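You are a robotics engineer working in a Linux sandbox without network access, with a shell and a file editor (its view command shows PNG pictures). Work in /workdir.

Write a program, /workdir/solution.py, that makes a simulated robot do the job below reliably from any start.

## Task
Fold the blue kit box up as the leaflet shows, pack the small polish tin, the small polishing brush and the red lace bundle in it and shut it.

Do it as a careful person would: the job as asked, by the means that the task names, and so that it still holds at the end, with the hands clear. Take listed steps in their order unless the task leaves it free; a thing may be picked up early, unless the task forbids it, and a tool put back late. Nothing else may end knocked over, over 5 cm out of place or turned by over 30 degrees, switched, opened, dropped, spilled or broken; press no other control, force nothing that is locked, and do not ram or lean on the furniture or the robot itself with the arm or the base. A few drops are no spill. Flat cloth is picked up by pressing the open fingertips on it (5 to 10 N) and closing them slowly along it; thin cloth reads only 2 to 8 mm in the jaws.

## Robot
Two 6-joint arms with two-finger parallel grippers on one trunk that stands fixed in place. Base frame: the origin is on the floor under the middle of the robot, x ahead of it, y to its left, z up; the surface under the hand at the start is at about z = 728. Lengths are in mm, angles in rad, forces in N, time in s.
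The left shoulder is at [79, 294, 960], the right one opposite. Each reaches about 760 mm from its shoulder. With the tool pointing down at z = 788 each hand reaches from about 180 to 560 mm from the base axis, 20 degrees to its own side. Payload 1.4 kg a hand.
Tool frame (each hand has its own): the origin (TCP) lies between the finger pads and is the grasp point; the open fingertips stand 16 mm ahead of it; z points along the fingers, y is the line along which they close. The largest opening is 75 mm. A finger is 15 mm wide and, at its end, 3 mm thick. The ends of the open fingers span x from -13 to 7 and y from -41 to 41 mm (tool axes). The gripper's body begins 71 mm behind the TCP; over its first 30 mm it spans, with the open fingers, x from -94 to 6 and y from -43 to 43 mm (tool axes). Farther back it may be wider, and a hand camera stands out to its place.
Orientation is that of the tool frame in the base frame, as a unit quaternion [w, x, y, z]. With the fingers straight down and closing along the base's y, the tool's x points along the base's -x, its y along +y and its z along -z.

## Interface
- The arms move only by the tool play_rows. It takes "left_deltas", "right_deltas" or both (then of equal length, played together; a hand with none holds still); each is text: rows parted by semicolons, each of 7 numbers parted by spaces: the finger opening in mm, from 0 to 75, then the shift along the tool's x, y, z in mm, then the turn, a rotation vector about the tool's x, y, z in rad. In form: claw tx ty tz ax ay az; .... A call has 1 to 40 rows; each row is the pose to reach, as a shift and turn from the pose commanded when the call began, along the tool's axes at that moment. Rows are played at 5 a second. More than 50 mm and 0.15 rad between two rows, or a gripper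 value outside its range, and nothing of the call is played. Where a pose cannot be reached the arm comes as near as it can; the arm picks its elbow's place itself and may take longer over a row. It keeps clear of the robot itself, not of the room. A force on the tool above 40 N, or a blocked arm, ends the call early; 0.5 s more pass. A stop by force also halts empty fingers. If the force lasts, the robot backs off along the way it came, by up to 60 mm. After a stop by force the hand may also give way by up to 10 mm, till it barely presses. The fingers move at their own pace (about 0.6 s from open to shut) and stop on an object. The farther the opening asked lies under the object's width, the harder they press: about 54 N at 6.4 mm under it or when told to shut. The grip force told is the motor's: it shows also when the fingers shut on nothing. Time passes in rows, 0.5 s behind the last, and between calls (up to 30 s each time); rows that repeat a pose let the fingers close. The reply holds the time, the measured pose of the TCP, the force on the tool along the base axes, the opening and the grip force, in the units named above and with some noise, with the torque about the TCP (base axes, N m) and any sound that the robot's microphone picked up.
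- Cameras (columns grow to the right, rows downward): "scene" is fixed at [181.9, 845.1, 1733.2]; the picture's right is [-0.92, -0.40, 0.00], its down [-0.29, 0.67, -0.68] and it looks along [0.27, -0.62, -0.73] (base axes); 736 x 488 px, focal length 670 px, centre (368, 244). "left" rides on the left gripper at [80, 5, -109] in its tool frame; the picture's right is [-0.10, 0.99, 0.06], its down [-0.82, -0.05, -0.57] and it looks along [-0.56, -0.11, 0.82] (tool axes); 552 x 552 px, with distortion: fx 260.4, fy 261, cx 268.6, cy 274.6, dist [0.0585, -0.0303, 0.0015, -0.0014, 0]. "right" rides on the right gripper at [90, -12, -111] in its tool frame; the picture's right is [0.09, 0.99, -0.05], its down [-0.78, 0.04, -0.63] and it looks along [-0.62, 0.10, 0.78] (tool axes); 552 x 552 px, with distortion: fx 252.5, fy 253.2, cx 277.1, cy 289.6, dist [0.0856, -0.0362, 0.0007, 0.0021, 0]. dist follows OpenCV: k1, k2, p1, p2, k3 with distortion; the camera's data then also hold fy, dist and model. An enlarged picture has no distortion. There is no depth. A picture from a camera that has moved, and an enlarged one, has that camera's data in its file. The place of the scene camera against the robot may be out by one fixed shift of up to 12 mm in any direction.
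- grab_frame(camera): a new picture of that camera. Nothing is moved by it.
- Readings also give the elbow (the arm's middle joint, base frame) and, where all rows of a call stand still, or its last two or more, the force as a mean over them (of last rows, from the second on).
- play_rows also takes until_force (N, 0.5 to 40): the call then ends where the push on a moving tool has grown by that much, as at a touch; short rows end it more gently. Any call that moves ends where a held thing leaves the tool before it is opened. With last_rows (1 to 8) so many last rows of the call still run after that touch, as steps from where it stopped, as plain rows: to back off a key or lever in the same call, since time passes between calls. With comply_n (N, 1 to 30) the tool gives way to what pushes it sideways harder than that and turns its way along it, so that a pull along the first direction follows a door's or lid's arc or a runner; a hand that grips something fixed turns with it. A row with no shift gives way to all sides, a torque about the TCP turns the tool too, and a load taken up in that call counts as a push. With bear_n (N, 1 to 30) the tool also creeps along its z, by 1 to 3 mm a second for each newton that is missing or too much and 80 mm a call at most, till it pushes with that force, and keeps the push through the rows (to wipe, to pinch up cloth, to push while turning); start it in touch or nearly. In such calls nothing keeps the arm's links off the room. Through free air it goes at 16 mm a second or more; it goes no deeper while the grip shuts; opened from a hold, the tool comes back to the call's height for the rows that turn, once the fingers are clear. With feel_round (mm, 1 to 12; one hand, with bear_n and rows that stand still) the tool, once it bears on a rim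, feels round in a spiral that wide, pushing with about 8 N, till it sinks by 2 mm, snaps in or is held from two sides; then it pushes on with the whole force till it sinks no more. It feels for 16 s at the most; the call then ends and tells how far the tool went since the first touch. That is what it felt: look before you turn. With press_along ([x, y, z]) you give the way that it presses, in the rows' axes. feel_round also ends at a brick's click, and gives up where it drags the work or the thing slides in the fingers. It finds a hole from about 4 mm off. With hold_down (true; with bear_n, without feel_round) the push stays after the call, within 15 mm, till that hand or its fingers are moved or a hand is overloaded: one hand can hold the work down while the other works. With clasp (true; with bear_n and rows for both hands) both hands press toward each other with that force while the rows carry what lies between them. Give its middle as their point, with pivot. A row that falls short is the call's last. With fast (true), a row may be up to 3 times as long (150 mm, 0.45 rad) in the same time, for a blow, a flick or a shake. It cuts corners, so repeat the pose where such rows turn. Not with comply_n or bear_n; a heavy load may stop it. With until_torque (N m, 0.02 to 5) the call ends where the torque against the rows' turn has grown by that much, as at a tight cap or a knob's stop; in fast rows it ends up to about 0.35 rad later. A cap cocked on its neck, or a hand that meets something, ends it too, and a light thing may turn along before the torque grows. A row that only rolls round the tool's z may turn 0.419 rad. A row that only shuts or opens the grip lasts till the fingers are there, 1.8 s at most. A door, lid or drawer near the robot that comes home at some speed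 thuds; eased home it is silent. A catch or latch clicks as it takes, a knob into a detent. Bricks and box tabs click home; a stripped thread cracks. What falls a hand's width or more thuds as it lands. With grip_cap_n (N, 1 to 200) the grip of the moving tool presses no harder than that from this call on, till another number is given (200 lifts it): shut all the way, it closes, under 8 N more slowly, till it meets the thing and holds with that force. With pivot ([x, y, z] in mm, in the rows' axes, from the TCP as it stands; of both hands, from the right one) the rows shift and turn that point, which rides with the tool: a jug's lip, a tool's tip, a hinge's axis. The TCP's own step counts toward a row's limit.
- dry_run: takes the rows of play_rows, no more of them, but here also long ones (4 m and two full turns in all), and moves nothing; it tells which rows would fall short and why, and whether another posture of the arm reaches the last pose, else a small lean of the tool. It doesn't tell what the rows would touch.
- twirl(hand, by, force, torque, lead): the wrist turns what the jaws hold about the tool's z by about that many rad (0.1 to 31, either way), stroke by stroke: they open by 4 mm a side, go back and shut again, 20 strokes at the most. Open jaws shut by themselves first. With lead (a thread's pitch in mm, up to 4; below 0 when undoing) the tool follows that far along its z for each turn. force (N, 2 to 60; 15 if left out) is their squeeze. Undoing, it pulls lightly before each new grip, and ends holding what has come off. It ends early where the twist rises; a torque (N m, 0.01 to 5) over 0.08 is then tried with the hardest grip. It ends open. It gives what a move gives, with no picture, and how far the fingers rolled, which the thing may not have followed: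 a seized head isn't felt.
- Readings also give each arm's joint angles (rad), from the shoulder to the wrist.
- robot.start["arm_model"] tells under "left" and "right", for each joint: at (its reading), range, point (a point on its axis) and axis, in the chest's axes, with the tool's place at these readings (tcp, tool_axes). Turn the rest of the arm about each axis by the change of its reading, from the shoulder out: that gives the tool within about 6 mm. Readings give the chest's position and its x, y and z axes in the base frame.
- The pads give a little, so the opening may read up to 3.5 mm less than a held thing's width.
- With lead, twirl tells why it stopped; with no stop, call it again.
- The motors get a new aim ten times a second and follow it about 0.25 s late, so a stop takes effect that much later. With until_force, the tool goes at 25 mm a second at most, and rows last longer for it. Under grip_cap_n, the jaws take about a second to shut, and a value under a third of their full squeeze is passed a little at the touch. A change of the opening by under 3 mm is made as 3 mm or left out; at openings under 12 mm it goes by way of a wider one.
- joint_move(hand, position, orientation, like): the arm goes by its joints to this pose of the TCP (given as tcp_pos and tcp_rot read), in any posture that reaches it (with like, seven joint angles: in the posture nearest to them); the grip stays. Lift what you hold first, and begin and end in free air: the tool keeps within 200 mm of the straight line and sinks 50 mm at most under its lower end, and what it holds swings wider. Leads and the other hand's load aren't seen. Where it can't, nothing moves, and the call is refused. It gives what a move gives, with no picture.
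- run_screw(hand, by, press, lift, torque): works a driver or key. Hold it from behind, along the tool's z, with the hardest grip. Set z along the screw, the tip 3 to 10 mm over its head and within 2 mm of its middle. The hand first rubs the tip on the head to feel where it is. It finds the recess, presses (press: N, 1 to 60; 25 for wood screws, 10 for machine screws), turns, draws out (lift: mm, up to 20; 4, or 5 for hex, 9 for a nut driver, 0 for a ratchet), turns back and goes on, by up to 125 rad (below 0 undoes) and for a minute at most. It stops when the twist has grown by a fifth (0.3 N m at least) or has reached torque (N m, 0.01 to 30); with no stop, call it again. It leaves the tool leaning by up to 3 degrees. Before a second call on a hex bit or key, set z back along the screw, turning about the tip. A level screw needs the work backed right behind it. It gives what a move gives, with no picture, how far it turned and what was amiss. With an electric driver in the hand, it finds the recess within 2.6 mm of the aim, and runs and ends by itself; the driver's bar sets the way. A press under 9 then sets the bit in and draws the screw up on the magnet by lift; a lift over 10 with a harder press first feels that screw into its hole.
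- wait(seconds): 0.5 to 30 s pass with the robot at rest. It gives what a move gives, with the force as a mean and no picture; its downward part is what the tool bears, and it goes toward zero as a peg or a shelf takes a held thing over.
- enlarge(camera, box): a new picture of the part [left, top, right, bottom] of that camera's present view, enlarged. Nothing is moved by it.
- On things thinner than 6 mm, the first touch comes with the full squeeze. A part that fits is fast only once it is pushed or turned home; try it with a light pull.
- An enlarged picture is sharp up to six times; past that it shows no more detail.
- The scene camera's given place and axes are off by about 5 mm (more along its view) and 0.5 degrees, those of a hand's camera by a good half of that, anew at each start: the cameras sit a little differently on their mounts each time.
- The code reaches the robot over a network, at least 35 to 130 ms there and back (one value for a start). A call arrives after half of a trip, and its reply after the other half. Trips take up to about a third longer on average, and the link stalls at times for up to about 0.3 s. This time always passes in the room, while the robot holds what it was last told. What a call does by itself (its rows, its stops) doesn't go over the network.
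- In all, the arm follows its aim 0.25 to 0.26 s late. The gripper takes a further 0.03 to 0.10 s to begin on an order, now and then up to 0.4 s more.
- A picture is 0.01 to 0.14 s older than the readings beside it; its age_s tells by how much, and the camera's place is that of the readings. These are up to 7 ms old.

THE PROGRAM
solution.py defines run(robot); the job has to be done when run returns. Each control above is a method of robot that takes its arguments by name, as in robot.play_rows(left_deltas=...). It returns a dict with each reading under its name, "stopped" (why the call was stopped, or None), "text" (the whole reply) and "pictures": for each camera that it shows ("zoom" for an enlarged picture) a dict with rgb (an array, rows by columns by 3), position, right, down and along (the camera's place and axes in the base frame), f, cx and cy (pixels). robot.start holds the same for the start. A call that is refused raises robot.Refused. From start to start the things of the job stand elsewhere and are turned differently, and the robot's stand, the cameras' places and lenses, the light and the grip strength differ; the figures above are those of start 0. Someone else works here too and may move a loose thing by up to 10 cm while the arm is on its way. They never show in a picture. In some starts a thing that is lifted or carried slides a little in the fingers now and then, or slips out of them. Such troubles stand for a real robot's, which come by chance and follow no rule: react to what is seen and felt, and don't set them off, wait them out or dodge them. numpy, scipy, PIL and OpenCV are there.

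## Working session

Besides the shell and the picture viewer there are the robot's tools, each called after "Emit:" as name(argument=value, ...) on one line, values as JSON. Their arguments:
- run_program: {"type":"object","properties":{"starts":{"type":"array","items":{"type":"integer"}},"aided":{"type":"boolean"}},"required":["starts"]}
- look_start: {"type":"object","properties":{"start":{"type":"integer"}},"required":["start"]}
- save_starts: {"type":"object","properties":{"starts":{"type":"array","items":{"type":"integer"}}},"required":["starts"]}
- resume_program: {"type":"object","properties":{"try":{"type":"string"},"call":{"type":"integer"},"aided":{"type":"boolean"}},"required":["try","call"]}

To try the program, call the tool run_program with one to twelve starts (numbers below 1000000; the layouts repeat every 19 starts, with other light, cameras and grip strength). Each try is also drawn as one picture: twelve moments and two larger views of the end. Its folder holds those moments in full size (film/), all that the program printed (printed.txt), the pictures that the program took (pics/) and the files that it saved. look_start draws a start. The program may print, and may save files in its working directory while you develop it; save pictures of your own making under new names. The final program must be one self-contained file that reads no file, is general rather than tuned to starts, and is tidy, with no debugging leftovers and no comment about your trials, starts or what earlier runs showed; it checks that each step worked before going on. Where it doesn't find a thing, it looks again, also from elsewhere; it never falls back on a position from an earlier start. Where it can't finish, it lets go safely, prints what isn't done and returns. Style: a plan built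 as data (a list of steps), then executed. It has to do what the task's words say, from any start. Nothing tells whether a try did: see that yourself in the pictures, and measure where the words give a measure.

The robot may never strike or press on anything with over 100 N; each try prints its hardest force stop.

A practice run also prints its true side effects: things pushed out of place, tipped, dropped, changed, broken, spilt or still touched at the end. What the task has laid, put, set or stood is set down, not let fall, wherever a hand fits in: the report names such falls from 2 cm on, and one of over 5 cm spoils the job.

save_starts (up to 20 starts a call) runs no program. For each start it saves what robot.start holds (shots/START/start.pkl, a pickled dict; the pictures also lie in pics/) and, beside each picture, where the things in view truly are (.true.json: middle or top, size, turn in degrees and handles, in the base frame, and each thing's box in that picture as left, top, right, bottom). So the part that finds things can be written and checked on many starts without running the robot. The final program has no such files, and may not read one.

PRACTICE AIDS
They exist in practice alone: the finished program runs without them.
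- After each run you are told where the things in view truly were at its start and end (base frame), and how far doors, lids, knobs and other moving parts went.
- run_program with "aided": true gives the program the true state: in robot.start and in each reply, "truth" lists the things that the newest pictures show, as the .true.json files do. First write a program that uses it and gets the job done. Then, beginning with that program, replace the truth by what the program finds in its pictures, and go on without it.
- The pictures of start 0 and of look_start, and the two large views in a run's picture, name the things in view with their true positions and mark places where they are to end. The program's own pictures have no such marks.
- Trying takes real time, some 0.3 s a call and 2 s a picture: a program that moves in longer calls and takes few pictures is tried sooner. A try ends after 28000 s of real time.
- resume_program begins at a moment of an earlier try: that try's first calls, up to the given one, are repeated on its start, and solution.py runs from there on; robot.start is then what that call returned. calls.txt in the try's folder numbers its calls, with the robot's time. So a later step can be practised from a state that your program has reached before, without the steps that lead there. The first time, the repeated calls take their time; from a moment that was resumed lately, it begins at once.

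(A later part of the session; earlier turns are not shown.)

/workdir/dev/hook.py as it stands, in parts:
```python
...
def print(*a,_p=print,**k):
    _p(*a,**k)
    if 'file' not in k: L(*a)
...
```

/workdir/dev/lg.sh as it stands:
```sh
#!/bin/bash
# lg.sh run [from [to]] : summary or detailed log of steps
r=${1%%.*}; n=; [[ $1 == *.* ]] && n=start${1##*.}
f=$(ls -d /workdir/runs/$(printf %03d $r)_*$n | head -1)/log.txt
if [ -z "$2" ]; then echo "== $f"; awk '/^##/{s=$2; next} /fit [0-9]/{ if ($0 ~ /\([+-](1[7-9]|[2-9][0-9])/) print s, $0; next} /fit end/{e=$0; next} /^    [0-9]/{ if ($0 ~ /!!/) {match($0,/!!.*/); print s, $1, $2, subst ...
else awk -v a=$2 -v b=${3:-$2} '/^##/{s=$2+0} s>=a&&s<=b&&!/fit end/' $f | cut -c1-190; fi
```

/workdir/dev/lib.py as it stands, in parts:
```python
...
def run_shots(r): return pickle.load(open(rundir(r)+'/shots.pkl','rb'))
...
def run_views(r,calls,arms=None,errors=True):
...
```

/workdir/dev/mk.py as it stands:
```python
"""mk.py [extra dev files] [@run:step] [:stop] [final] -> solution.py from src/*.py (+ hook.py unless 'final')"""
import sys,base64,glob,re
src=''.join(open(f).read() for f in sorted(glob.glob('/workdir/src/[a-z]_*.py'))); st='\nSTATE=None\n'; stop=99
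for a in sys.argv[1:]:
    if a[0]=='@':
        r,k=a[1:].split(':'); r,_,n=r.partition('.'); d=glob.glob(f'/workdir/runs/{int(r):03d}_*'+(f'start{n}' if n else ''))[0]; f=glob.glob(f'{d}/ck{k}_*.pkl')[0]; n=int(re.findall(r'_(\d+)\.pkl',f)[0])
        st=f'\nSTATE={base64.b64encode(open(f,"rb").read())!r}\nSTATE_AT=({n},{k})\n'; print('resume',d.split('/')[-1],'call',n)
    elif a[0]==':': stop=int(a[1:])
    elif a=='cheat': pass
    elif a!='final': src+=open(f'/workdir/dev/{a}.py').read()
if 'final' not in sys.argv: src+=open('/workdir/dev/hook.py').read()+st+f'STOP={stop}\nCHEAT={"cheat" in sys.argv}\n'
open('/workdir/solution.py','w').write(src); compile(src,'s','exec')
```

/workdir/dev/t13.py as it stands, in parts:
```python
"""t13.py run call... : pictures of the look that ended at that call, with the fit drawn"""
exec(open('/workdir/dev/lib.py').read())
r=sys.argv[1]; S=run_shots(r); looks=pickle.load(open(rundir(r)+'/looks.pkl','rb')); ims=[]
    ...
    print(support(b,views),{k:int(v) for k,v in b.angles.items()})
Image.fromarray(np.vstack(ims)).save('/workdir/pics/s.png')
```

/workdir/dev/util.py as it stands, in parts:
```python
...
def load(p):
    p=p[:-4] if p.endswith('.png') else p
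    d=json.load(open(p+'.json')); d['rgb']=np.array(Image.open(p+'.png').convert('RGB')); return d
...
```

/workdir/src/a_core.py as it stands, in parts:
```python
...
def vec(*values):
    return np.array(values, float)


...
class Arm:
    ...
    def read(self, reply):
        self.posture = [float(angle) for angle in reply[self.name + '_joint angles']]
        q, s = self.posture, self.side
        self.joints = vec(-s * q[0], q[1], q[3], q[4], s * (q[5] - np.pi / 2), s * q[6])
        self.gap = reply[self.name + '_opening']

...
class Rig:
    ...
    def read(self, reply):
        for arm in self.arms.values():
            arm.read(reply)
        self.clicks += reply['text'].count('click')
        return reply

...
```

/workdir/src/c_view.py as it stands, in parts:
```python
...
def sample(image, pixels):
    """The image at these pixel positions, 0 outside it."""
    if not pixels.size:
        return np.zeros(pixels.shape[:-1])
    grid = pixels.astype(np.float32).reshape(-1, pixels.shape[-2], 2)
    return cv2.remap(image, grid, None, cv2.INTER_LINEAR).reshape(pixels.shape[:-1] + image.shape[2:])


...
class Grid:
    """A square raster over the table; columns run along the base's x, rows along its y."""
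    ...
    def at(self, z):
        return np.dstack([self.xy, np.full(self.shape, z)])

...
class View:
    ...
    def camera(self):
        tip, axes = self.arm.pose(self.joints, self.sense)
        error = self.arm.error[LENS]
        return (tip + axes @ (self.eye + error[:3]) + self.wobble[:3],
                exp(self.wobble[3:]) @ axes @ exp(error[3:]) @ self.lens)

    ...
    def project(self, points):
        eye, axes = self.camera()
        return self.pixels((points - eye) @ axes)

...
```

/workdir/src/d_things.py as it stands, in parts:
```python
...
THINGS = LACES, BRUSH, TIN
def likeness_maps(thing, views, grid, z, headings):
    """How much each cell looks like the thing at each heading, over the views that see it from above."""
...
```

```bash
cd /workdir && for n in 304 305 306 307; do grep '^##' runs/080_start$n/log.txt | sed -n '1,3p;26p'; done; dev/lg.sh 80.305 0 3 | cut -c1-200; dev/lg.sh 80.306 24 25 | tail -42| cut -c1-200; grep "fit end" runs/080_start306/log.txt | cut -c1-90 | head -8
```

```text
## 0 look over the table t=0 cpu 0 rss 91
## 1 set the lace bundle out of the way t=23 cpu 34 rss 380
## 2 set the polishing brush out of the way t=75 cpu 34 rss 380
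## 25 take the hands clear t=1278 cpu 225 rss 380
## 0 look over the table t=0 cpu 1 rss 91
## 1 set the lace bundle out of the way t=22 cpu 34 rss 378
## 2 set the polishing brush out of the way t=22 cpu 34 rss 378
## 25 take the hands clear t=1181 cpu 146 rss 378
## 0 look over the table t=0 cpu 0 rss 91
## 1 set the lace bundle out of the way t=24 cpu 33 rss 380
## 2 set the polishing brush out of the way t=83 cpu 34 rss 380
## 25 take the hands clear t=1301 cpu 237 rss 380
## 0 look over the table t=0 cpu 1 rss 91
## 1 set the lace bundle out of the way t=23 cpu 33 rss 380
## 2 set the polishing brush out of the way t=23 cpu 33 rss 380
## 25 take the hands clear t=1325 cpu 160 rss 380
## 0 look over the table t=0 cpu 1 rss 91
    1 travel  box324,42,-96.3
    4 travel 
    7 travel 
    10 travel 
    13 travel 
    16 travel 
  find lace bundle 12 (array([ 326., -352.]), 86) ([331.0, -351.0, 732.0], 87.0) [-5. -1.]
  find polishing brush 12 (array([592., 176.]), 118) ([595.0, 180.0, 734.0], -62.0) [-3. -4.]
  find polish tin 12 (array([359., 233.]), 4) ([360.0, 237.0, 733.0], -152.0) [-1. -4.]
  stations [array([360.,  10.]), array([406.,  10.]), array([360.,  10.])] [394.4  20.7]
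## 1 set the lace bundle out of the way t=22 cpu 34 rss 378
## 2 set the polishing brush out of the way t=22 cpu 34 rss 378
    19 travel  l(171,257,90 lag 2,-5,-18 g75.1) r(369,24,203 lag -1,0,-1 g0.0)
  find polishing brush 1 (array([592., 175.]), 116) ([595.0, 180.0, 734.0], -62.0) [-3. -5.]
    21 travel  l(171,256,70 lag 1,-4,-12 g58.1)
    22 take_hold  l(171,253,9 lag 1,0,-2 g58.1)
    23 feel_tabl  l(171,253,5 lag 1,0,-8 F 0,0,-1 g57.8)
    24 take_hold  l(171,253,6 lag 1,0,-5 g30.5)
    25 travel  l(203,-66,38 lag 0,0,1 g30.5)
    26 set_down  l(203,-68,21 lag 0,2,2 g30.5)
    27 set_down  l(202,-71,10 lag 0,5,-3 g30.5)
    28 set_down  l(202,-70,10 lag 0,4,-3 g46.4)
    29 set_down  l(203,-65,68 lag 0,-1,-1 g46.4)
## 3 set the polish tin out of the way t=76 cpu 34 rss 378
    30 travel  l(193,-28,77 lag -1,3,4 g74.5) r(369,25,202 lag -1,-1,-1 g0.0)
  find polish tin 1 (array([355., 236.]), 0) ([360.0, 237.0, 733.0], -152.0) [-5. -1.]
    32 travel  l(199,15,50 lag -1,1,2 g74.5)
    33 take_hold  l(199,11,-1 lag 0,4,2 g74.5)
    34 feel_tabl  l(198,12,-3 lag 0,3,-5 F 0,0,-1 g74.5)
    35 take_hold  l(198,13,-2 lag 0,2,0 g49.7)
    36 travel  l(-275,-39,36 lag 0,1,-2 g49.7)
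    37 set_down  l(-274,-39,19 lag -1,1,-1 g49.7)
    38 set_down  l(-275,-40,3 lag 0,2,-1 g49.7)
    39 set_down  l(-276,-39,3 lag 1,2,-1 g65.6)
    40 set_down  l(-275,-39,56 lag 0,2,6 g65.6)
## end t=1191 calls 525
    487 lower_lid  r(-10,5,140 lag 0,-1,2 F 0,-1,-2 g40.0) l(78,-66,41 lag 1,2,0 F 0,1,-8 g8.6)
    488 lower_lid  r(-8,-15,126 lag -1,1,2 F 0,-1,-2 g40.0) l(79,-66,41 lag 0,3,0 F 0,1,-8 g8.6) l=46
    489 lower_lid  r(-7,-15,126 lag -2,0,2 F 0,-1,-2 g40.0) l(79,-66,41 lag 0,3,0 F 0,1,-8 g8.6)
    490 lower_lid  r(-8,-29,113 lag -1,1,0 F -1,0,-2 g40.0) l(79,-66,41 lag 0,3,0 F -1,0,-8 g8.6) l=56
    491 lower_lid  r(-8,-29,112 lag 0,0,0 F -1,0,-2 g40.0) l(79,-66,41 lag 0,3,0 F -1,0,-8 g8.6)
    492 lower_lid  r(-6,-39,98 lag -1,1,1 F -1,0,-2 g40.0) l(78,-67,41 lag 1,4,0 F -1,0,-8 g8.6) l=65
    493 lower_lid  r(-6,-38,98 lag -1,1,1 F -1,0,-2 g40.0) l(78,-67,41 lag 1,4,0 F -1,0,-8 g8.6)
    494 hold_lid_  r(-1,-42,91 lag -3,-1,1 F 0,0,-2 g40.0) l(79,-66,41 lag 0,3,0 F 0,0,-8 g8.6) l=67
    495 hold_lid_  r(-1,-46,88 lag -2,3,0 F 0,0,-2 g40.0) l(79,-66,41 lag 0,3,0 F 0,0,-8 g8.6)
    496 hold_lid_  r(-1,-46,88 lag -1,3,0 F -1,0,-2 g40.0) l(78,-67,41 lag 1,3,0 F -1,0,-8 g8.6)
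    497 shut_lid  l(78,-66,43 lag 1,3,-2 g19.8) l=69 box391,12,-91.7
    498 shut_lid  l(2,82,20 lag 0,2,0 g69.8)
    499 shut_lid  l(4,78,11 lag -2,1,1 F 0,0,-8 g69.5)
    500 hold_lid_  r(-1,-42,88 lag -3,-1,3 F 0,0,-2 g40.0) l(4,78,11 lag -2,1,1 F 0,0,-8 g69.5)
    501 hold_lid_  r(1,-46,86 lag -3,3,1 F 0,0,-2 g40.0) l(4,78,11 lag -2,1,1 F 0,0,-8 g69.5)
    502 hold_lid_  r(1,-46,86 lag -3,2,1 F -1,0,-2 g40.0) l(4,78,11 lag -2,1,1 F -1,0,-8 g69.5)
    503 push_to  r(0,-41,88 lag -4,4,1 F 0,1,-1 g40.0) l(5,78,11 lag -3,1,1 F 0,-1,-8 g69.5) bw=89 f=70 box393,13,-92.3
    504 push_to  r(1,-36,83 lag -5,2,5 F -2,3,-2 g40.3) l(3,76,11 lag -1,3,1 F -2,-3,-8 g69.5) f=84
    505 push_to  r(1,-28,84 lag -4,-2,2 F -2,5,-1 g40.3) l(3,75,12 lag 0,4,0 F -2,-5,-8 g69.5) f=104
    506 push_to  r(0,-27,92 lag -3,-5,-7 F -2,4,-1 g40.3) l(3,76,12 lag -1,3,0 F -2,-4,-8 g69.5) l=64
    507 push_to  r(2,-25,85 lag -5,-4,1 F -2,5,-3 g40.3) l(3,74,11 lag -1,5,1 F -2,-5,-8 g69.5) f=109 box396,11,-90.0
    508 push_to  r(2,-28,79 lag -5,-4,1 F -2,5,-2 g40.3) l(3,74,11 lag -1,5,1 F -2,-5,-8 g69.5) l=69 f=106
    509 push_to  r(1,-30,74 lag -5,-3,1 F -2,4,-2 g40.3) l(4,75,11 lag -2,4,1 F -2,-4,-8 g69.5) l=72
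    510 push_to  r(0,-30,66 lag -5,-2,2 F -2,4,-2 g40.3) l(4,75,11 lag -2,4,1 F -2,-4,-8 g69.5) l=76
    511 push_to  r(-1,-31,59 lag -3,-1,1 F -2,4,-1 g40.3) l(4,75,11 lag -2,4,1 F -2,-4,-8 g69.5) l=79
    512 press_lid  r(-3,-35,62 lag 0,3,0 F 0,0,-2 g43.6) l(5,78,11 lag -3,1,1 F 0,0,-8 g69.5) f=96
    513 press_lid  r(-5,-30,68 lag 0,1,1 F 0,0,-2 g43.6) l(5,78,11 lag -3,1,1 F 0,0,-8 g69.5)
    514 press_lid  r(-8,-26,73 lag 0,-1,1 F 0,0,-2 g43.6) l(5,78,11 lag -3,1,1 F 0,0,-8 g69.5)
    515 press_lid  r(-5,-32,66 lag -1,2,2 F 0,0,-2 g43.6) l(5,78,11 lag -3,1,1 F 0,0,-8 g69.5) l=86 f=92
    516 press_lid  r(-4,-33,60 lag -3,3,2 F 0,0,-2 g43.6) l(5,78,11 lag -3,1,1 F 0,0,-8 g69.5) l=90 f=89
    517 press_lid  r(-4,-33,60 lag -2,3,2 F 0,0,-2 g43.6) l(4,78,11 lag -2,1,1 F 0,0,-8 g69.5)
    518 press_lid  r(-5,-31,59 lag 0,0,-1 F 0,0,-2 g43.6) l(4,78,11 lag -2,1,1 F 0,0,-8 g69.5)
    519 press_lid  r(-5,-31,59 lag 0,0,-1 F 0,0,-2 g43.6) l(4,77,11 lag -2,2,1 F 0,0,-8 g69.5)
    520 press_lid  r(-5,-32,59 lag -1,0,-1 F 0,0,-2 g43.6) l(4,77,11 lag -2,2,1 F 0,0,-8 g69.5)
    522 ease_off  r(-5,-30,75 lag 0,-1,-2 g43.6)
    523 shut_lid  l(27,96,100 lag 0,-2,2 g69.8) bw=87
    524 travel  l(140,101,150 lag 0,-1,0 g0.0) r(141,100,152 lag -1,0,-2 g0.0)
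    527 travel  l(135,-16,114 lag 0,1,1 g0.0) r(136,-15,116 lag -1,0,-1 g0.0)
  fit 529 [395.  11. 734.] -90.0 err [-6.3 -1.2  2.4] -0.0 fw=89 wt=89 iw=90 bw=87 l=91 f=88 rs=89 rfe=90 rbe=89 rw=88(+8) ls=90 lfe=90 lbe=89(-3) lw=100
## 25 take the hands clear t=1301 cpu 237 rss 380
    530 travel  l(323,-87,194 lag -3,-1,-1 g0.0) r(340,-85,197 lag 0,-3,-4 g0.0)
The box is folded, packed and shut.
  fit end [ 401. -146.  734.] -111.2 err [-6.8  0.4  3. ] -0.3 
  fit end [ 401. -146.  734.] -111.2 err [-6.8  0.4  3. ] -0.3 
  fit end [ 401. -146.  734.] -111.2 err [-6.8  0.4  3. ] -0.3 
  fit end [ 401. -146.  734.] -111.0 err [-6.8  0.4  3. ] -0.4 
  fit end [410.   7. 734.] -89.4 err [-6.6 -0.5  3.1] -0.2 
  fit end [410.   7. 734.] -89.4 err [-7.5 -0.6  2.2] -0.2 
  fit end [410.   8. 734.] -89.4 err [-6.6 -0.5  2.3] 0.0 wt=-0(+3) rs=85 rfe=-8 rbe=-8
  fit end [411.   7. 734.] -89.4 err [-7.5 -0.4  2.3] -0.0 wt=-0(+3) rs=85 rfe=-8 rbe=-8 l
```

```bash
cd /workdir && dev/lg.sh 80.307 7 7 | cut -c1-200; grep -n -B3 -A3 joint_move runs/079_start307/calls.txt | head -60
```

```text
## 7 fold the left side up t=414 cpu 49 rss 380
    205 travel  r(46,-1,21 lag 0,1,-1 g20.0) l(152,-3,23 lag -2,3,2 g0.0)
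    206 fold_side  r(54,-7,-5 lag -8,7,8 F 0,0,-27 g20.0)
    207 pry_side  l(152,-2,-1 lag -4,2,1 F 0,0,-3 g0.0)
    208 pry_side  l(138,0,0 lag 0,0,0 F -15,0,-4 g0.0) r(50,-6,-3 lag -4,6,6 F -6,0,-27 g20.0) rF28
    209 pry_side  l(137,0,0 lag 1,0,0 F -15,0,0 g0.0) rF29
    210 pry_side  l(137,0,5 lag 1,0,0 F -15,0,0 g0.0) ls=7
    211 pry_side  l(135,0,10 lag 2,0,0 F -15,0,0 g0.0) ls=13
    212 pry_side  l(134,0,15 lag 1,0,-1 F -16,0,-1 g0.0) rF28 ls=20
    213 pry_side  l(132,-1,20 lag 2,1,-1 F -16,0,-3 g0.0) ls=26
    214 pry_side  l(130,-1,23 lag 1,1,1 F -15,0,-4 g0.0) ls=31
    215 pry_side  l(129,-1,24 lag 0,1,4 F -13,0,-5 g0.0) rF28 ls=34
    216 pry_side  l(127,-1,28 lag -2,1,4 F -13,0,-7 g0.0) rF28 ls=39
    218 pry_side  l(150,-1,16 lag 1,1,2 g0.0) r(55,-8,-5 lag -9,8,8 F 0,0,-27 g20.0) ls=17
    219 fold_side  l(142,-3,16 lag -3,3,2 g30.0) rF28
    220 fold_side  l(120,-5,12 lag 0,5,1 F -1,0,0 g30.0)
    221 fold_side  l(116,-3,22 lag 2,3,-5 F -1,0,5 g30.2) rF28 ls=27
    222 fold_side  l(113,-3,30 lag 2,3,-3 F -3,0,3 g30.4) rF28 ls=38
    223 fold_side  l(109,-4,34 lag -1,4,3 F -3,1,1 g30.4) ls=45
    224 fold_side  l(102,-3,39 lag -3,3,3 F -3,1,1 g30.4) rF28 ls=59
    225 fold_side  l(87,-2,45 lag 0,2,1 F -4,1,0 g30.4) rF28 ls=86
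    226 fold_side  l(129,0,18 lag 1,0,0 g0.0) rF29 ls=42
    227 fold_side  l(123,-1,26 lag 1,1,-2 F -1,0,1 g0.0) rF29 ls=49
    228 fold_side  l(113,-1,33 lag -1,1,1 F -2,0,0 g0.0) rF28 ls=66
    229 fold_side  l(100,-1,36 lag -1,1,0 F -3,0,0 g0.0) rF28 ls=85
    230 fold_side  l(90,1,32 lag -3,-1,3 F -3,0,-2 g0.0) rF29 ls=102
    231 fold_side  l(79,0,27 lag -2,0,3 F -4,0,-3 g0.0) ls=125
    232 fold_side  l(73,0,23 lag -1,0,3 F -7,0,-7 g0.0) rF28 ls=137 lfe=-4 lbe=-4
    233 fold_side  l(70,-1,22 lag -2,1,-1 F -5,0,-7 g0.0) rF28 ls=142 lfe=-15 lbe=-15
    234 fold_side  l(70,0,21 lag -2,0,0 F -6,0,-8 g0.0) lfe=-18 lbe=-18
    235 fold_side  l(70,0,21 lag -2,0,0 F -6,0,-8 g0.0) rF28 lfe=-20 lbe=-20
    236 fold_side  l(70,0,21 lag -2,0,0 F -6,0,-9 g0.0) rF29 ls=144 box344,10,-84.2
    237 fold_side  l(69,-1,20 lag -2,1,0 F -7,0,-9 g0.0) rF29 lfe=-24 lbe=-24
    239 fold_side  l(115,-2,33 lag -1,2,2 g0.0) ls=86 lfe=-12 lbe=-12
    240 ease_off  r(46,3,17 lag 0,-3,1 g20.0)
    241 travel  l(141,99,151 lag -1,1,-1 g0.0) r(141,101,149 lag -1,-1,1 g0.0)
    244 travel  l(134,-14,115 lag 1,-1,0 g0.0) r(134,-14,114 lag 1,-1,1 g0.0)
  fit 246 [344.  10. 722.] -84.2 err [-2.7 -9.   7.7] -1.1 rs=87 rfe=-13 rbe=-13 ls=86 lfe=-12 lbe=-12
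204-204 417.3 s play_rows
205-205 419.9 s play_rows
206-206 421.9 s play_rows
207:207 422.6 s joint_move
208:208 423.4 s joint_move
209-209 424.8 s play_rows
210-210 426.8 s play_rows
211-211 429.7 s play_rows
212-212 433.1 s play_rows
213:213 433.9 s joint_move
214:214 434.7 s joint_move
215-215 440.1 s play_rows
216-216 440.1 s grab_frame
217-217 440.2 s grab_frame
--
222-222 454.4 s play_rows
223-223 456.3 s play_rows
224-224 458.3 s play_rows
225:225 459.1 s joint_move
226:226 459.8 s joint_move
227-227 464.6 s play_rows
228-228 469.1 s play_rows
229-229 471.5 s play_rows
230-230 473.5 s play_rows
231:231 474.2 s joint_move
232:232 475.0 s joint_move
233-233 476.4 s play_rows
234-234 478.0 s play_rows
235-235 481.0 s play_rows
236-236 484.4 s play_rows
237:237 485.1 s joint_move
238:238 485.9 s joint_move
239-239 491.3 s play_rows
240-240 491.4 s grab_frame
241-241 491.5 s grab_frame
--
246-246 505.1 s play_rows
247-247 507.1 s play_rows
248-248 509.1 s play_rows
249:249 509.9 s joint_move
250:250 510.6 s joint_move
251-251 515.4 s play_rows
252-252 519.6 s play_rows
253-253 521.8 s play_rows
```

View /workdir/runs/079_start307/film.png

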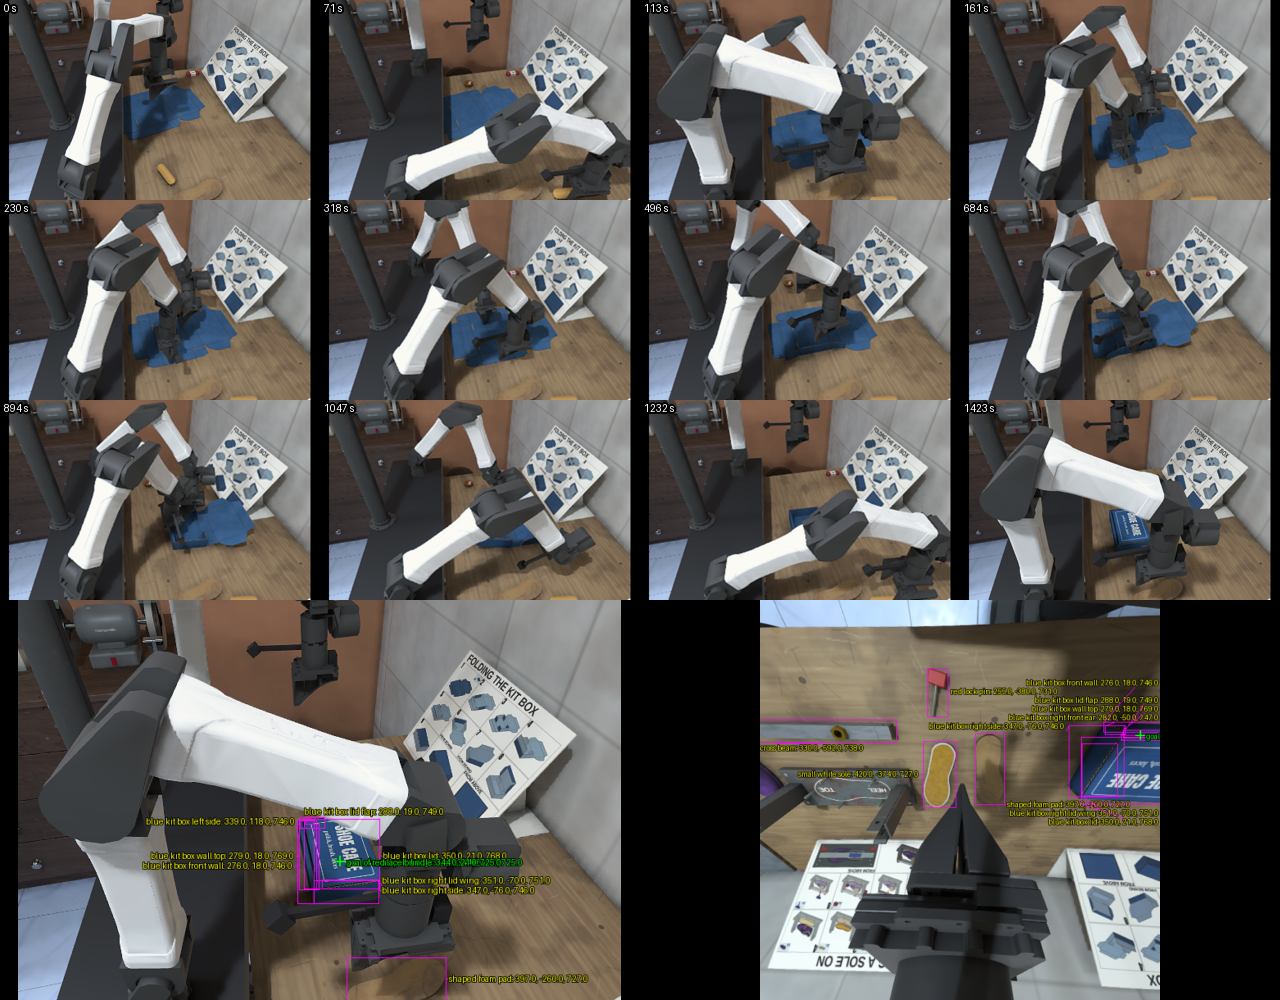

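Emit:
resume_program(try="079_start307", call=206, aided=true)

```text
start 307: the program ran to its end; ended at 424 s after 4 calls; force stops 1, the hardest at 40 N; side effects: kit box is still touched; picture: runs/081_start307/film.png
truly, at the start (base frame, mm): blue kit box middle [260.0, 155.0, 724.0], turned -75.0 degrees; small polish tin middle [292.0, 358.0, 732.0], turned -107.0 degrees; blue kit box inside top [262.0, 156.0, 725.0], turned -75.0 degrees; small polishing brush middle [301.0, -183.0, 733.0], turned -64.0 degrees; red lace bundle middle [550.0, 427.0, 731.0], turned -175.0 degrees; blue kit box right side middle [292.0, 40.0, 724.0], turned to 0.0 degrees (shut 90.0, open 0.0); blue kit box right front ear middle [203.0, 16.0, 724.0], turned to -0.0 degrees (shut 90.0, open 0.0); blue kit box right back ear middle [377.0, 64.0, 724.0], turned to 0.0 degrees (shut 90.0, open 0.0); blue kit box left back ear middle [314.0, 294.0, 724.0], turned to 0.0 degrees (shut 90.0, open 0.0); blue kit box front wall middle [174.0, 132.0, 724.0], turned to -0.0 degrees (shut 90.0, open 0.0); blue kit box left lid wing middle [401.0, 307.0, 724.0], turned to 0.0 degrees (shut 90.0, open 0.0); blue kit box wall top middle [149.0, 125.0, 724.0], turned to -0.0 degrees (shut 90.0, open 0.0); blue kit box back wall middle [346.0, 179.0, 724.0], turned to -0.0 degrees (shut 90.0, open 0.0); blue kit box inner wall middle [125.0, 118.0, 724.0], turned to -0.0 degrees (shut 90.0, open 0.0); blue kit box left side middle [229.0, 270.0, 724.0], turned to 0.0 degrees (shut 90.0, open 0.0); blue kit box right lid wing middle [459.0, 97.0, 724.0], turned to 0.0 degrees (shut 90.0, open 0.0)
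truly, at the end (base frame, mm): blue kit box middle [346.0, 9.0, 724.0], turned -84.0 degrees; small polish tin middle [292.0, 358.0, 732.0], turned -107.0 degrees; blue kit box inside top [348.0, 9.0, 725.0], turned -84.0 degrees; small polishing brush middle [527.0, -309.0, 733.0], turned 175.0 degrees; red lace bundle middle [550.0, 427.0, 731.0], turned -175.0 degrees; blue kit box left side middle [334.0, 127.0, 730.0], turned to 15.0 degrees (shut 90.0, open 0.0); blue kit box right side middle [356.0, -88.0, 746.0], turned to 86.3 degrees (shut 90.0, open 0.0); blue kit box left front ear middle [242.0, 117.0, 730.0], turned to 0.0 degrees (shut 90.0, open 0.0); blue kit box left back ear middle [422.0, 136.0, 730.0], turned to 0.0 degrees (shut 90.0, open 0.0); blue kit box right front ear middle [266.0, -104.0, 746.0], turned to -11.8 degrees (shut 90.0, open 0.0); blue kit box right back ear middle [445.0, -84.0, 746.0], turned to -11.8 degrees (shut 90.0, open 0.0); blue kit box front wall middle [257.0, 0.0, 724.0], turned to 0.0 degrees (shut 90.0, open 0.0); blue kit box back wall middle [435.0, 18.0, 724.0], turned to 0.0 degrees (shut 90.0, open 0.0); blue kit box wall top middle [232.0, -3.0, 724.0], turned to -0.0 degrees (shut 90.0, open 0.0); blue kit box inner wall middle [206.0, -6.0, 724.0], turned to -0.0 degrees (shut 90.0, open 0.0); blue kit box left lid wing middle [510.0, 136.0, 724.0], turned to 0.0 degrees (shut 90.0, open 0.0)
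truly, parts that move: blue kit box right side turns from 90 (shut) to 0 (open) degrees: 0 at the start, 0 to 145.4 on the way, 86.3 at the end; blue kit box right front ear turns from 90 (shut) to 0 (open) degrees: -0 at the start, -26.2 to 0.1 on the way, -11.8 at the end; blue kit box right back ear turns from 90 (shut) to 0 (open) degrees: 0 at the start, -26.1 to 0.1 on the way, -11.8 at the end; blue kit box left back ear turns from 90 (shut) to 0 (open) degrees: 0 at the start, 0 to 0 on the way, 0 at the end; blue kit box front wall turns from 90 (shut) to 0 (open) degrees: -0 at the start, -0 to -0 on the way, 0 at the end; blue kit box left lid wing turns from 90 (shut) to 0 (open) degrees: 0 at the start, 0 to 0 on the way, 0 at the end; blue kit box wall top turns from 90 (shut) to 0 (open) degrees: -0 at the start, -0 to -0 on the way, -0 at the end; blue kit box back wall turns from 90 (shut) to 0 (open) degrees: -0 at the start, -0 to -0 on the way, 0 at the end
clock: 421.9
left_tcp_pos: [329.2, 143.6, 743.6]
left_tcp_rot: [0.011, -0.038, 0.924, -0.381]
left_force: [0.3, -1.1, 0.2]
left_wrist_torque: [-0.02, -0.09, 0.05]
left_opening: 30.0
left_grip_force: 0.0
left_joint angles: [0.119, 0.693, 0.0, 2.258, 0.009, 0.806, 0.272]
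left_elbow: [247.0, 278.0, 1162.9]
right_tcp_pos: [341.3, -45.2, 746.2]
right_tcp_rot: [-0.2, 0.673, -0.67, -0.239]
right_force: [-1.1, -1.3, 7.3]
right_wrist_torque: [-0.09, -0.01, 0.09]
right_opening: 20.0
right_grip_force: 0.0
right_joint angles: [0.585, 0.609, 0.0, 2.121, 0.075, 1.023, -0.895]
right_elbow: [203.1, -206.1, 1177.1]
left joints allow a turn about the tool's z of: [2.443, -1.745]
chest position: [-0.0, -0.2, 960.1]
chest axes: [[1.0, 0.0, 0.0001], [0.0, 1.0, 0.0], [-0.0001, 0.0, 1.0]]
stops so far: 1, the hardest at 40 N
stopped in row 7 (left hand): the force on the tool passed its limit at 40 N (the readings are from after the stop); the commanded pose is now the measured one
blue kit box [346.0, 9.0, 724.0] None
small polish tin [292.0, 358.0, 732.0] None
small polishing brush [527.0, -309.0, 733.0] None
red lace bundle [550.0, 427.0, 731.0] None
blue kit box left side [334.0, 127.0, 730.0] 15.0
blue kit box left front ear [242.0, 117.0, 730.0] 0.0
blue kit box left back ear [422.0, 136.0, 730.0] 0.0
blue kit box left lid wing [510.0, 136.0, 724.0] 0.0
clock: 423.4
left_tcp_pos: [328.7, 143.8, 743.6]
left_tcp_rot: [0.01, -0.037, 0.924, -0.38]
left_force: [0.1, -0.2, 0.2]
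left_mean force: [-0.65, -1.43, -0.01]
left_wrist_torque: [0.0, -0.03, 0.02]
left_opening: 30.0
left_grip_force: 0.0
left_joint angles: [0.117, 0.693, 0.0, 2.258, 0.01, 0.806, 0.272]
left_elbow: [247.0, 278.0, 1162.9]
right_tcp_pos: [341.4, -45.0, 746.5]
right_tcp_rot: [-0.2, 0.673, -0.67, -0.239]
right_force: [-1.0, -0.6, 7.2]
right_mean force: [-0.77, -1.73, 7.22]
right_wrist_torque: [-0.18, 0.02, 0.0]
right_opening: 20.0
right_grip_force: 0.3
right_joint angles: [0.585, 0
```

```bash
cd /workdir && sed -n '19,32p' runs/079_start305/calls.txt && python3 dev/mk.py :1
```

```text
19 56.9 s play_rows
20 57.0 s grab_frame
21 58.8 s play_rows
22 60.8 s play_rows
23 62.4 s play_rows
24 64.5 s play_rows
25 66.0 s play_rows
26 67.4 s play_rows
27 70.3 s play_rows
28 72.3 s play_rows
29 73.1 s joint_move
30 73.9 s joint_move
31 78.7 s play_rows
32 78.7 s grab_frame
```

Emit:
resume_program(try="079_start305", call=21, aided=true)

```text
start 305: the program ran to its end; ended at 83 s after 18 calls; force stops 0; side effects: none; picture: runs/082_start305/film.png
truly, at the start (base frame, mm): blue kit box middle [324.0, 42.0, 725.0], turned -97.0 degrees; small polish tin middle [360.0, 237.0, 733.0], turned -152.0 degrees; blue kit box inside top [326.0, 41.0, 726.0], turned -97.0 degrees; small polishing brush middle [595.0, 180.0, 734.0], turned -62.0 degrees; red lace bundle middle [331.0, -351.0, 732.0], turned 87.0 degrees; blue kit box left side middle [338.0, 160.0, 725.0], turned to 0.0 degrees (shut 90.0, open 0.0); blue kit box left back ear middle [426.0, 150.0, 725.0], turned to 0.0 degrees (shut 90.0, open 0.0); blue kit box left front ear middle [246.0, 170.0, 725.0], turned to -0.0 degrees (shut 90.0, open 0.0); blue kit box right side middle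 [310.0, -77.0, 725.0], turned to 0.0 degrees (shut 90.0, open 0.0); blue kit box right back ear middle [398.0, -87.0, 725.0], turned to 0.0 degrees (shut 90.0, open 0.0); blue kit box right front ear middle [219.0, -66.0, 725.0], turned to -0.0 degrees (shut 90.0, open 0.0); blue kit box back wall middle [413.0, 31.0, 725.0], turned to -0.0 degrees (shut 90.0, open 0.0); blue kit box front wall middle [235.0, 52.0, 725.0], turned to -0.0 degrees (shut 90.0, open 0.0); blue kit box left lid wing middle [511.0, 129.0, 725.0], turned to 0.0 degrees (shut 90.0, open 0.0); blue kit box wall top middle [210.0, 55.0, 725.0], turned to -0.0 degrees (shut 90.0, open 0.0); blue kit box right lid wing middle [486.0, -87.0, 725.0], turned to 0.0 degrees (shut 90.0, open 0.0)
truly, at the end (base frame, mm): blue kit box middle [324.0, 42.0, 725.0], turned -97.0 degrees; small polish tin middle [360.0, 237.0, 733.0], turned -152.0 degrees; blue kit box inside top [326.0, 41.0, 726.0], turned -97.0 degrees; small polishing brush middle [595.0, 180.0, 734.0], turned -62.0 degrees; red lace bundle middle [331.0, -351.0, 732.0], turned 87.0 degrees; blue kit box left back ear middle [426.0, 150.0, 725.0], turned to 0.0 degrees (shut 90.0, open 0.0); blue kit box left lid wing middle [511.0, 129.0, 725.0], turned to 0.0 degrees (shut 90.0, open 0.0); blue kit box left side middle [338.0, 160.0, 725.0], turned to 0.0 degrees (shut 90.0, open 0.0); blue kit box right back ear middle [398.0, -87.0, 725.0], turned to 0.0 degrees (shut 90.0, open 0.0); blue kit box right lid wing middle [486.0, -87.0, 725.0], turned to 0.0 degrees (shut 90.0, open 0.0); blue kit box back wall middle [413.0, 31.0, 725.0], turned to -0.0 degrees (shut 90.0, open 0.0); blue kit box lid middle [496.0, 22.0, 725.0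], turned to -0.0 degrees (shut 90.0, open 0.0); blue kit box right side middle [310.0, -77.0, 725.0], turned to 0.0 degrees (shut 90.0, open 0.0); blue kit box left front ear middle [246.0, 170.0, 725.0], turned to -0.0 degrees (shut 90.0, open 0.0); blue kit box lid flap middle [575.0, 13.0, 725.0], turned to 0.0 degrees (shut 90.0, open 0.0); blue kit box front wall middle [235.0, 52.0, 725.0], turned to -0.0 degrees (shut 90.0, open 0.0)
truly, parts that move: blue kit box left side turns from 90 (shut) to 0 (open) degrees: 0 at the start, 0 to 0 on the way, 0 at the end; blue kit box left back ear turns from 90 (shut) to 0 (open) degrees: 0 at the start, 0 to 0 on the way, 0 at the end; blue kit box left front ear turns from 90 (shut) to 0 (open) degrees: -0 at the start, -0 to -0 on the way, -0 at the end; blue kit box right side turns from 90 (shut) to 0 (open) degrees: 0 at the start, 0 to 0 on the way, 0 at the end; blue kit box right back ear turns from 90 (shut) to 0 (open) degrees: 0 at the start, 0 to 0 on the way, 0 at the end; blue kit box right front ear turns from 90 (shut) to 0 (open) degrees: -0 at the start, -0 to -0 on the way, -0 at the end; blue kit box back wall turns from 90 (shut) to 0 (open) degrees: -0 at the start, -0 to -0 on the way, -0 at the end; blue kit box front wall turns from 90 (shut) to 0 (open) degrees: -0 at the start, -0 to -0 on the way, -0 at the end
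```

Emit:
resume_program(try="079_start305", call=22, aided=true)

```text
start 305: the program ran to its end; ended at 373 s after 126 calls; force stops 0; side effects: none; picture: runs/083_start305/film.png
truly, at the start (base frame, mm): blue kit box middle [324.0, 42.0, 725.0], turned -97.0 degrees; small polish tin middle [360.0, 237.0, 733.0], turned -152.0 degrees; blue kit box inside top [326.0, 41.0, 726.0], turned -97.0 degrees; small polishing brush middle [595.0, 180.0, 734.0], turned -62.0 degrees; red lace bundle middle [331.0, -351.0, 732.0], turned 87.0 degrees; blue kit box left side middle [338.0, 160.0, 725.0], turned to 0.0 degrees (shut 90.0, open 0.0); blue kit box left back ear middle [426.0, 150.0, 725.0], turned to 0.0 degrees (shut 90.0, open 0.0); blue kit box left front ear middle [246.0, 170.0, 725.0], turned to -0.0 degrees (shut 90.0, open 0.0); blue kit box right side middle [310.0, -77.0, 725.0], turned to 0.0 degrees (shut 90.0, open 0.0); blue kit box right back ear middle [398.0, -87.0, 725.0], turned to 0.0 degrees (shut 90.0, open 0.0); blue kit box right front ear middle [219.0, -66.0, 725.0], turned to -0.0 degrees (shut 90.0, open 0.0); blue kit box back wall middle [413.0, 31.0, 725.0], turned to -0.0 degrees (shut 90.0, open 0.0); blue kit box front wall middle [235.0, 52.0, 725.0], turned to -0.0 degrees (shut 90.0, open 0.0); blue kit box left lid wing middle [511.0, 129.0, 725.0], turned to 0.0 degrees (shut 90.0, open 0.0); blue kit box wall top middle [210.0, 55.0, 725.0], turned to -0.0 degrees (shut 90.0, open 0.0); blue kit box right lid wing middle [486.0, -87.0, 725.0], turned to 0.0 degrees (shut 90.0, open 0.0)
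truly, at the end (base frame, mm): blue kit box middle [324.0, 42.0, 725.0], turned -97.0 degrees; small polish tin middle [360.0, 237.0, 733.0], turned -152.0 degrees; blue kit box inside top [326.0, 41.0, 726.0], turned -97.0 degrees; small polishing brush middle [532.0, 214.0, 734.0], turned -58.0 degrees; red lace bundle middle [331.0, -351.0, 732.0], turned 87.0 degrees; blue kit box right lid wing middle [486.0, -87.0, 725.0], turned to 0.0 degrees (shut 90.0, open 0.0); blue kit box left lid wing middle [511.0, 129.0, 725.0], turned to 0.0 degrees (shut 90.0, open 0.0); blue kit box left back ear middle [426.0, 150.0, 725.0], turned to 0.0 degrees (shut 90.0, open 0.0); blue kit box right back ear middle [398.0, -87.0, 725.0], turned to 0.0 degrees (shut 90.0, open 0.0); box leaflet middle [743.0, -126.0, 856.0], turned -102.0 degrees; blue kit box lid middle [496.0, 22.0, 725.0], turned to -0.0 degrees (shut 90.0, open 0.0); blue kit box lid flap middle [575.0, 13.0, 725.0], turned to 0.0 degrees (shut 90.0, open 0.0); blue kit box left side middle [338.0, 160.0, 725.0], turned to 0.0 degrees (shut 90.0, open 0.0); blue kit box back wall middle [413.0, 31.0, 725.0], turned to -0.0 degrees (shut 90.0, open 0.0); blue kit box right side middle [310.0, -77.0, 725.0], turned to 0.0 degrees (shut 90.0, open 0.0); blue kit box right front ear middle [219.0, -66.0, 725.0], turned to -0.0 degrees (shut 90.0, open 0.0)
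truly, parts that move: blue kit box left side turns from 90 (shut) to 0 (open) degrees: 0 at the start, 0 to 0 on the way, 0 at the end; blue kit box left back ear turns from 90 (shut) to 0 (open) degrees: 0 at the start, 0 to 0 on the way, 0 at the end; blue kit box left front ear turns from 90 (shut) to 0 (open) degrees: -0 at the start, -0 to -0 on the way, -0 at the end; blue kit box right side turns from 90 (shut) to 0 (open) degrees: 0 at the start, 0 to 0 on the way, 0 at the end; blue kit box right back ear turns from 90 (shut) to 0 (open) degrees: 0 at the start, 0 to 0 on the way, 0 at the end; blue kit box right front ear turns from 90 (shut) to 0 (open) degrees: -0 at the start, -0 to -0 on the way, -0 at the end; blue kit box back wall turns from 90 (shut) to 0 (open) degrees: -0 at the start, -0 to -0 on the way, -0 at the end; blue kit box front wall turns from 90 (shut) to 0 (open) degrees: -0 at the start, -0 to -0 on the way, -0 at the end
look over the table: not seen: polishing brush
look over the table: not seen: polishing brush
look over the table: not seen: polishing brush
Not done: look over the table; set the lace bundle out of the way; set the polishing brush out of the way; set the polish tin out of the way; bring the flat box in front of the robot; gauge the hands against the box; fold the right side up; fold the left side up; fold the right back ear in; fold the left back ear in; loosen the back wall; move the tray to where the front wall can be worked; fold the right front ear in; fold the left front ear in; loosen the front wall; roll the front wall over and lock it; move the tray to where the lid can be worked; loosen the lid wings; fold the right lid wing in; fold the left lid wing in; raise the back wall and fold the flap in; pack the polish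 tin; pack the polishing brush; pack the lace bundle; shut the lid; take the hands clear
```

```bash
cd /workdir/dev && cat > t40.py <<'EOF'
"""t40.py run thing first last : crops round the true place in each view + likeness"""
exec(open('/workdir/dev/lib.py').read())
r=sys.argv[1]; th=[t for t in THINGS if sys.argv[2] in t.name][0]; S=run_shots(r)
calls=[n for n in S if int(sys.argv[3])<=n<=int(sys.argv[4])]
arms,V=run_views(r,calls); T=V[-1].T; b=V[-1].box; t=[T[k] for k in T if th.name in k][0]; tb=T['blue kit box']
xy=vec(*t['centre'][:2])+b.origin[:2]-tb['centre'][:2]; z=b.origin[2]; ims=[]; print(xy,t['yaw'])
H=t['yaw']+np.arange(-10,11,10)
for v in V:
    g=Grid(xy,80,.8); m=likeness_maps(th,[v],gg:=Grid(xy,15,1.5),z,H); eye=v.camera()[0]; st=(eye[2]-z)/np.linalg.norm(eye-vec(*xy,z))
    k,*c=np.unravel_index(m.argmax(),m.shape); print(v.n,v.arm.name,'steep %.2f'%st,'max %.2f'%m.max(),gg.xy[tuple(c)]-xy)
    px=v.project(g.at(z+th.size[2]-3))
    if sample(v.free,px).mean()>.2:
        im=np.uint8(np.clip(sample(v.rgb,px)*1.3*(.5+.5*sample(v.free,px)[...,None]),0,255)).copy(); cv2.putText(im,'%d %.2f %.2f'%(v.n,st,m.max()),(2,14),0,.5,(255,255,0)); ims.append(im)
m=likeness_maps(th,V,Grid(xy,15,1.5),z,H); print('all',m.max())
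ims+=[ims[0]*0]*(-len(ims)%5)
Image.fromarray(np.vstack([np.hstack(ims[i:i+5]) for i in range(0,len(ims),5)])).save('/workdir/pics/s.png')
EOF
python3 - <<'EOF'
import pickle
print(list(pickle.load(open('/workdir/runs/083_start305/shots.pkl','rb'))))
EOF
python3 t40.py 83 brush 19 60
```

```text
[2, 3, 5, 6, 8, 9, 11, 12, 14, 15, 17, 18, 20, 21, 23, 24, 26, 27, 29, 30, 32, 33, 35, 36, 44, 45, 47, 48, 50, 51, 53, 54, 56, 57, 59, 60, 62, 63, 65, 66, 68, 69, 71, 72, 74, 75, 77, 78, 86, 87, 89, 90, 92, 93, 95, 96, 98, 99, 101, 102, 104, 105, 107, 108, 110, 111, 113, 114, 116, 117, 119, 120]
[529.8 210.3] -58.0
20 left steep 0.78 max 0.00 [12. -3.]
21 right steep 0.55 max 0.00 [-15. -15.]
23 left steep 0.82 max 0.00 [-15. -15.]
24 right steep 0.52 max 0.00 [-15. -15.]
26 left steep 0.63 max 0.01 [-15.   -7.5]
27 right steep 0.40 max 0.00 [-15. -15.]
29 left steep 0.69 max -0.08 [-12.  -9.]
30 right steep 0.41 max 0.00 [-15. -15.]
32 left steep 0.92 max 0.00 [-15.   0.]
33 right steep 0.49 max 0.00 [-15. -15.]
35 left steep 0.92 max 0.02 [-12.  -10.5]
36 right steep 0.61 max 0.03 [0. 0.]
44 left steep 0.79 max 0.00 [-15. -15.]
45 right steep 0.63 max 0.03 [0. 0.]
47 left steep 0.70 max 0.00 [13.5 -9. ]
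48 right steep 0.46 max 0.00 [-15. -15.]
50 left steep 0.77 max -0.03 [-15.  -10.5]
51 right steep 0.44 max 0.00 [-15. -15.]
53 left steep 0.80 max 0.00 [-15. -15.]
54 right steep 0.45 max 0.00 [-15. -15.]
56 left steep 0.99 max -0.02 [-15. -15.]
57 right steep 0.59 max 0.00 [-15. -15.]
59 left steep 0.96 max -0.02 [-15. -15.]
60 right steep 0.56 max 0.00 [-15. -15.]
all -0.038048728566929674
```

View /workdir/pics/s.png

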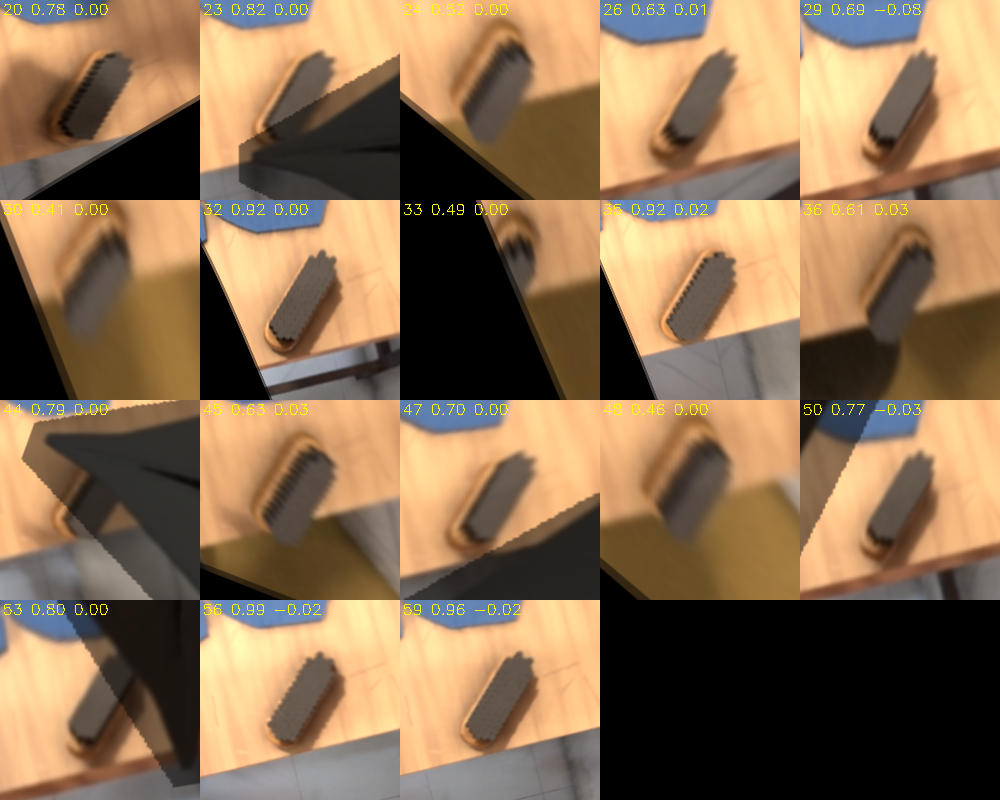

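Emit:
save_starts(starts=[305,1000,1001,1002,1003,1004,1005,1006,1007,1008,1009,1010,1011,1012,1013,1014,1015,1016,1017,1018])

```text
shots/305: start.pkl, pics/000_scene.true.json, pics/000_right.true.json, pics/000_left.true.json
shots/1000: start.pkl, pics/000_scene.true.json, pics/000_right.true.json, pics/000_left.true.json
shots/1001: start.pkl, pics/000_scene.true.json, pics/000_right.true.json, pics/000_left.true.json
shots/1002: start.pkl, pics/000_scene.true.json, pics/000_right.true.json, pics/000_left.true.json
shots/1003: start.pkl, pics/000_scene.true.json, pics/000_right.true.json, pics/000_left.true.json
shots/1004: start.pkl, pics/000_scene.true.json, pics/000_right.true.json, pics/000_left.true.json
shots/1005: start.pkl, pics/000_scene.true.json, pics/000_right.true.json, pics/000_left.true.json
shots/1006: start.pkl, pics/000_scene.true.json, pics/000_right.true.json, pics/000_left.true.json
shots/1007: start.pkl, pics/000_scene.true.json, pics/000_right.true.json, pics/000_left.true.json
shots/1008: start.pkl, pics/000_scene.true.json, pics/000_right.true.json, pics/000_left.true.json
shots/1009: start.pkl, pics/000_scene.true.json, pics/000_right.true.json, pics/000_left.true.json
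shots/1010: start.pkl, pics/000_scene.true.json, pics/000_right.true.json, pics/000_left.true.json
shots/1011: start.pkl, pics/000_scene.true.json, pics/000_right.true.json, pics/000_left.true.json
shots/1012: start.pkl, pics/000_scene.true.json, pics/000_right.true.json, pics/000_left.true.json
shots/1013: start.pkl, pics/000_scene.true.json, pics/000_right.true.json, pics/000_left.true.json
shots/1014: start.pkl, pics/000_scene.true.json, pics/000_right.true.json, pics/000_left.true.json
shots/1015: start.pkl, pics/000_scene.true.json, pics/000_right.true.json, pics/000_left.true.json
shots/1016: start.pkl, pics/000_scene.true.json, pics/000_right.true.json, pics/000_left.true.json
shots/1017: start.pkl, pics/000_scene.true.json, pics/000_right.true.json, pics/000_left.true.json
shots/1018: start.pkl, pics/000_scene.true.json, pics/000_right.true.json, pics/000_left.true.json
```

Emit:
save_starts(starts=[1019,1020,1021,1022,1023,1024,1025,1026,1027,1028,1029,1030,1031,1032,1033,1034,1035,1036,1037,1038])

```text
shots/1019: start.pkl, pics/000_scene.true.json, pics/000_right.true.json, pics/000_left.true.json
shots/1020: start.pkl, pics/000_scene.true.json, pics/000_right.true.json, pics/000_left.true.json
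shots/1021: start.pkl, pics/000_scene.true.json, pics/000_right.true.json, pics/000_left.true.json
shots/1022: start.pkl, pics/000_scene.true.json, pics/000_right.true.json, pics/000_left.true.json
shots/1023: start.pkl, pics/000_scene.true.json, pics/000_right.true.json, pics/000_left.true.json
shots/1024: start.pkl, pics/000_scene.true.json, pics/000_right.true.json, pics/000_left.true.json
shots/1025: start.pkl, pics/000_scene.true.json, pics/000_right.true.json, pics/000_left.true.json
shots/1026: start.pkl, pics/000_scene.true.json, pics/000_right.true.json, pics/000_left.true.json
shots/1027: start.pkl, pics/000_scene.true.json, pics/000_right.true.json, pics/000_left.true.json
shots/1028: start.pkl, pics/000_scene.true.json, pics/000_right.true.json, pics/000_left.true.json
shots/1029: start.pkl, pics/000_scene.true.json, pics/000_right.true.json, pics/000_left.true.json
shots/1030: start.pkl, pics/000_scene.true.json, pics/000_right.true.json, pics/000_left.true.json
shots/1031: start.pkl, pics/000_scene.true.json, pics/000_right.true.json, pics/000_left.true.json
shots/1032: start.pkl, pics/000_scene.true.json, pics/000_right.true.json, pics/000_left.true.json
shots/1033: start.pkl, pics/000_scene.true.json, pics/000_right.true.json, pics/000_left.true.json
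shots/1034: start.pkl, pics/000_scene.true.json, pics/000_right.true.json, pics/000_left.true.json
shots/1035: start.pkl, pics/000_scene.true.json, pics/000_right.true.json, pics/000_left.true.json
shots/1036: start.pkl, pics/000_scene.true.json, pics/000_right.true.json, pics/000_left.true.json
shots/1037: start.pkl, pics/000_scene.true.json, pics/000_right.true.json, pics/000_left.true.json
shots/1038: start.pkl, pics/000_scene.true.json, pics/000_right.true.json, pics/000_left.true.json
```

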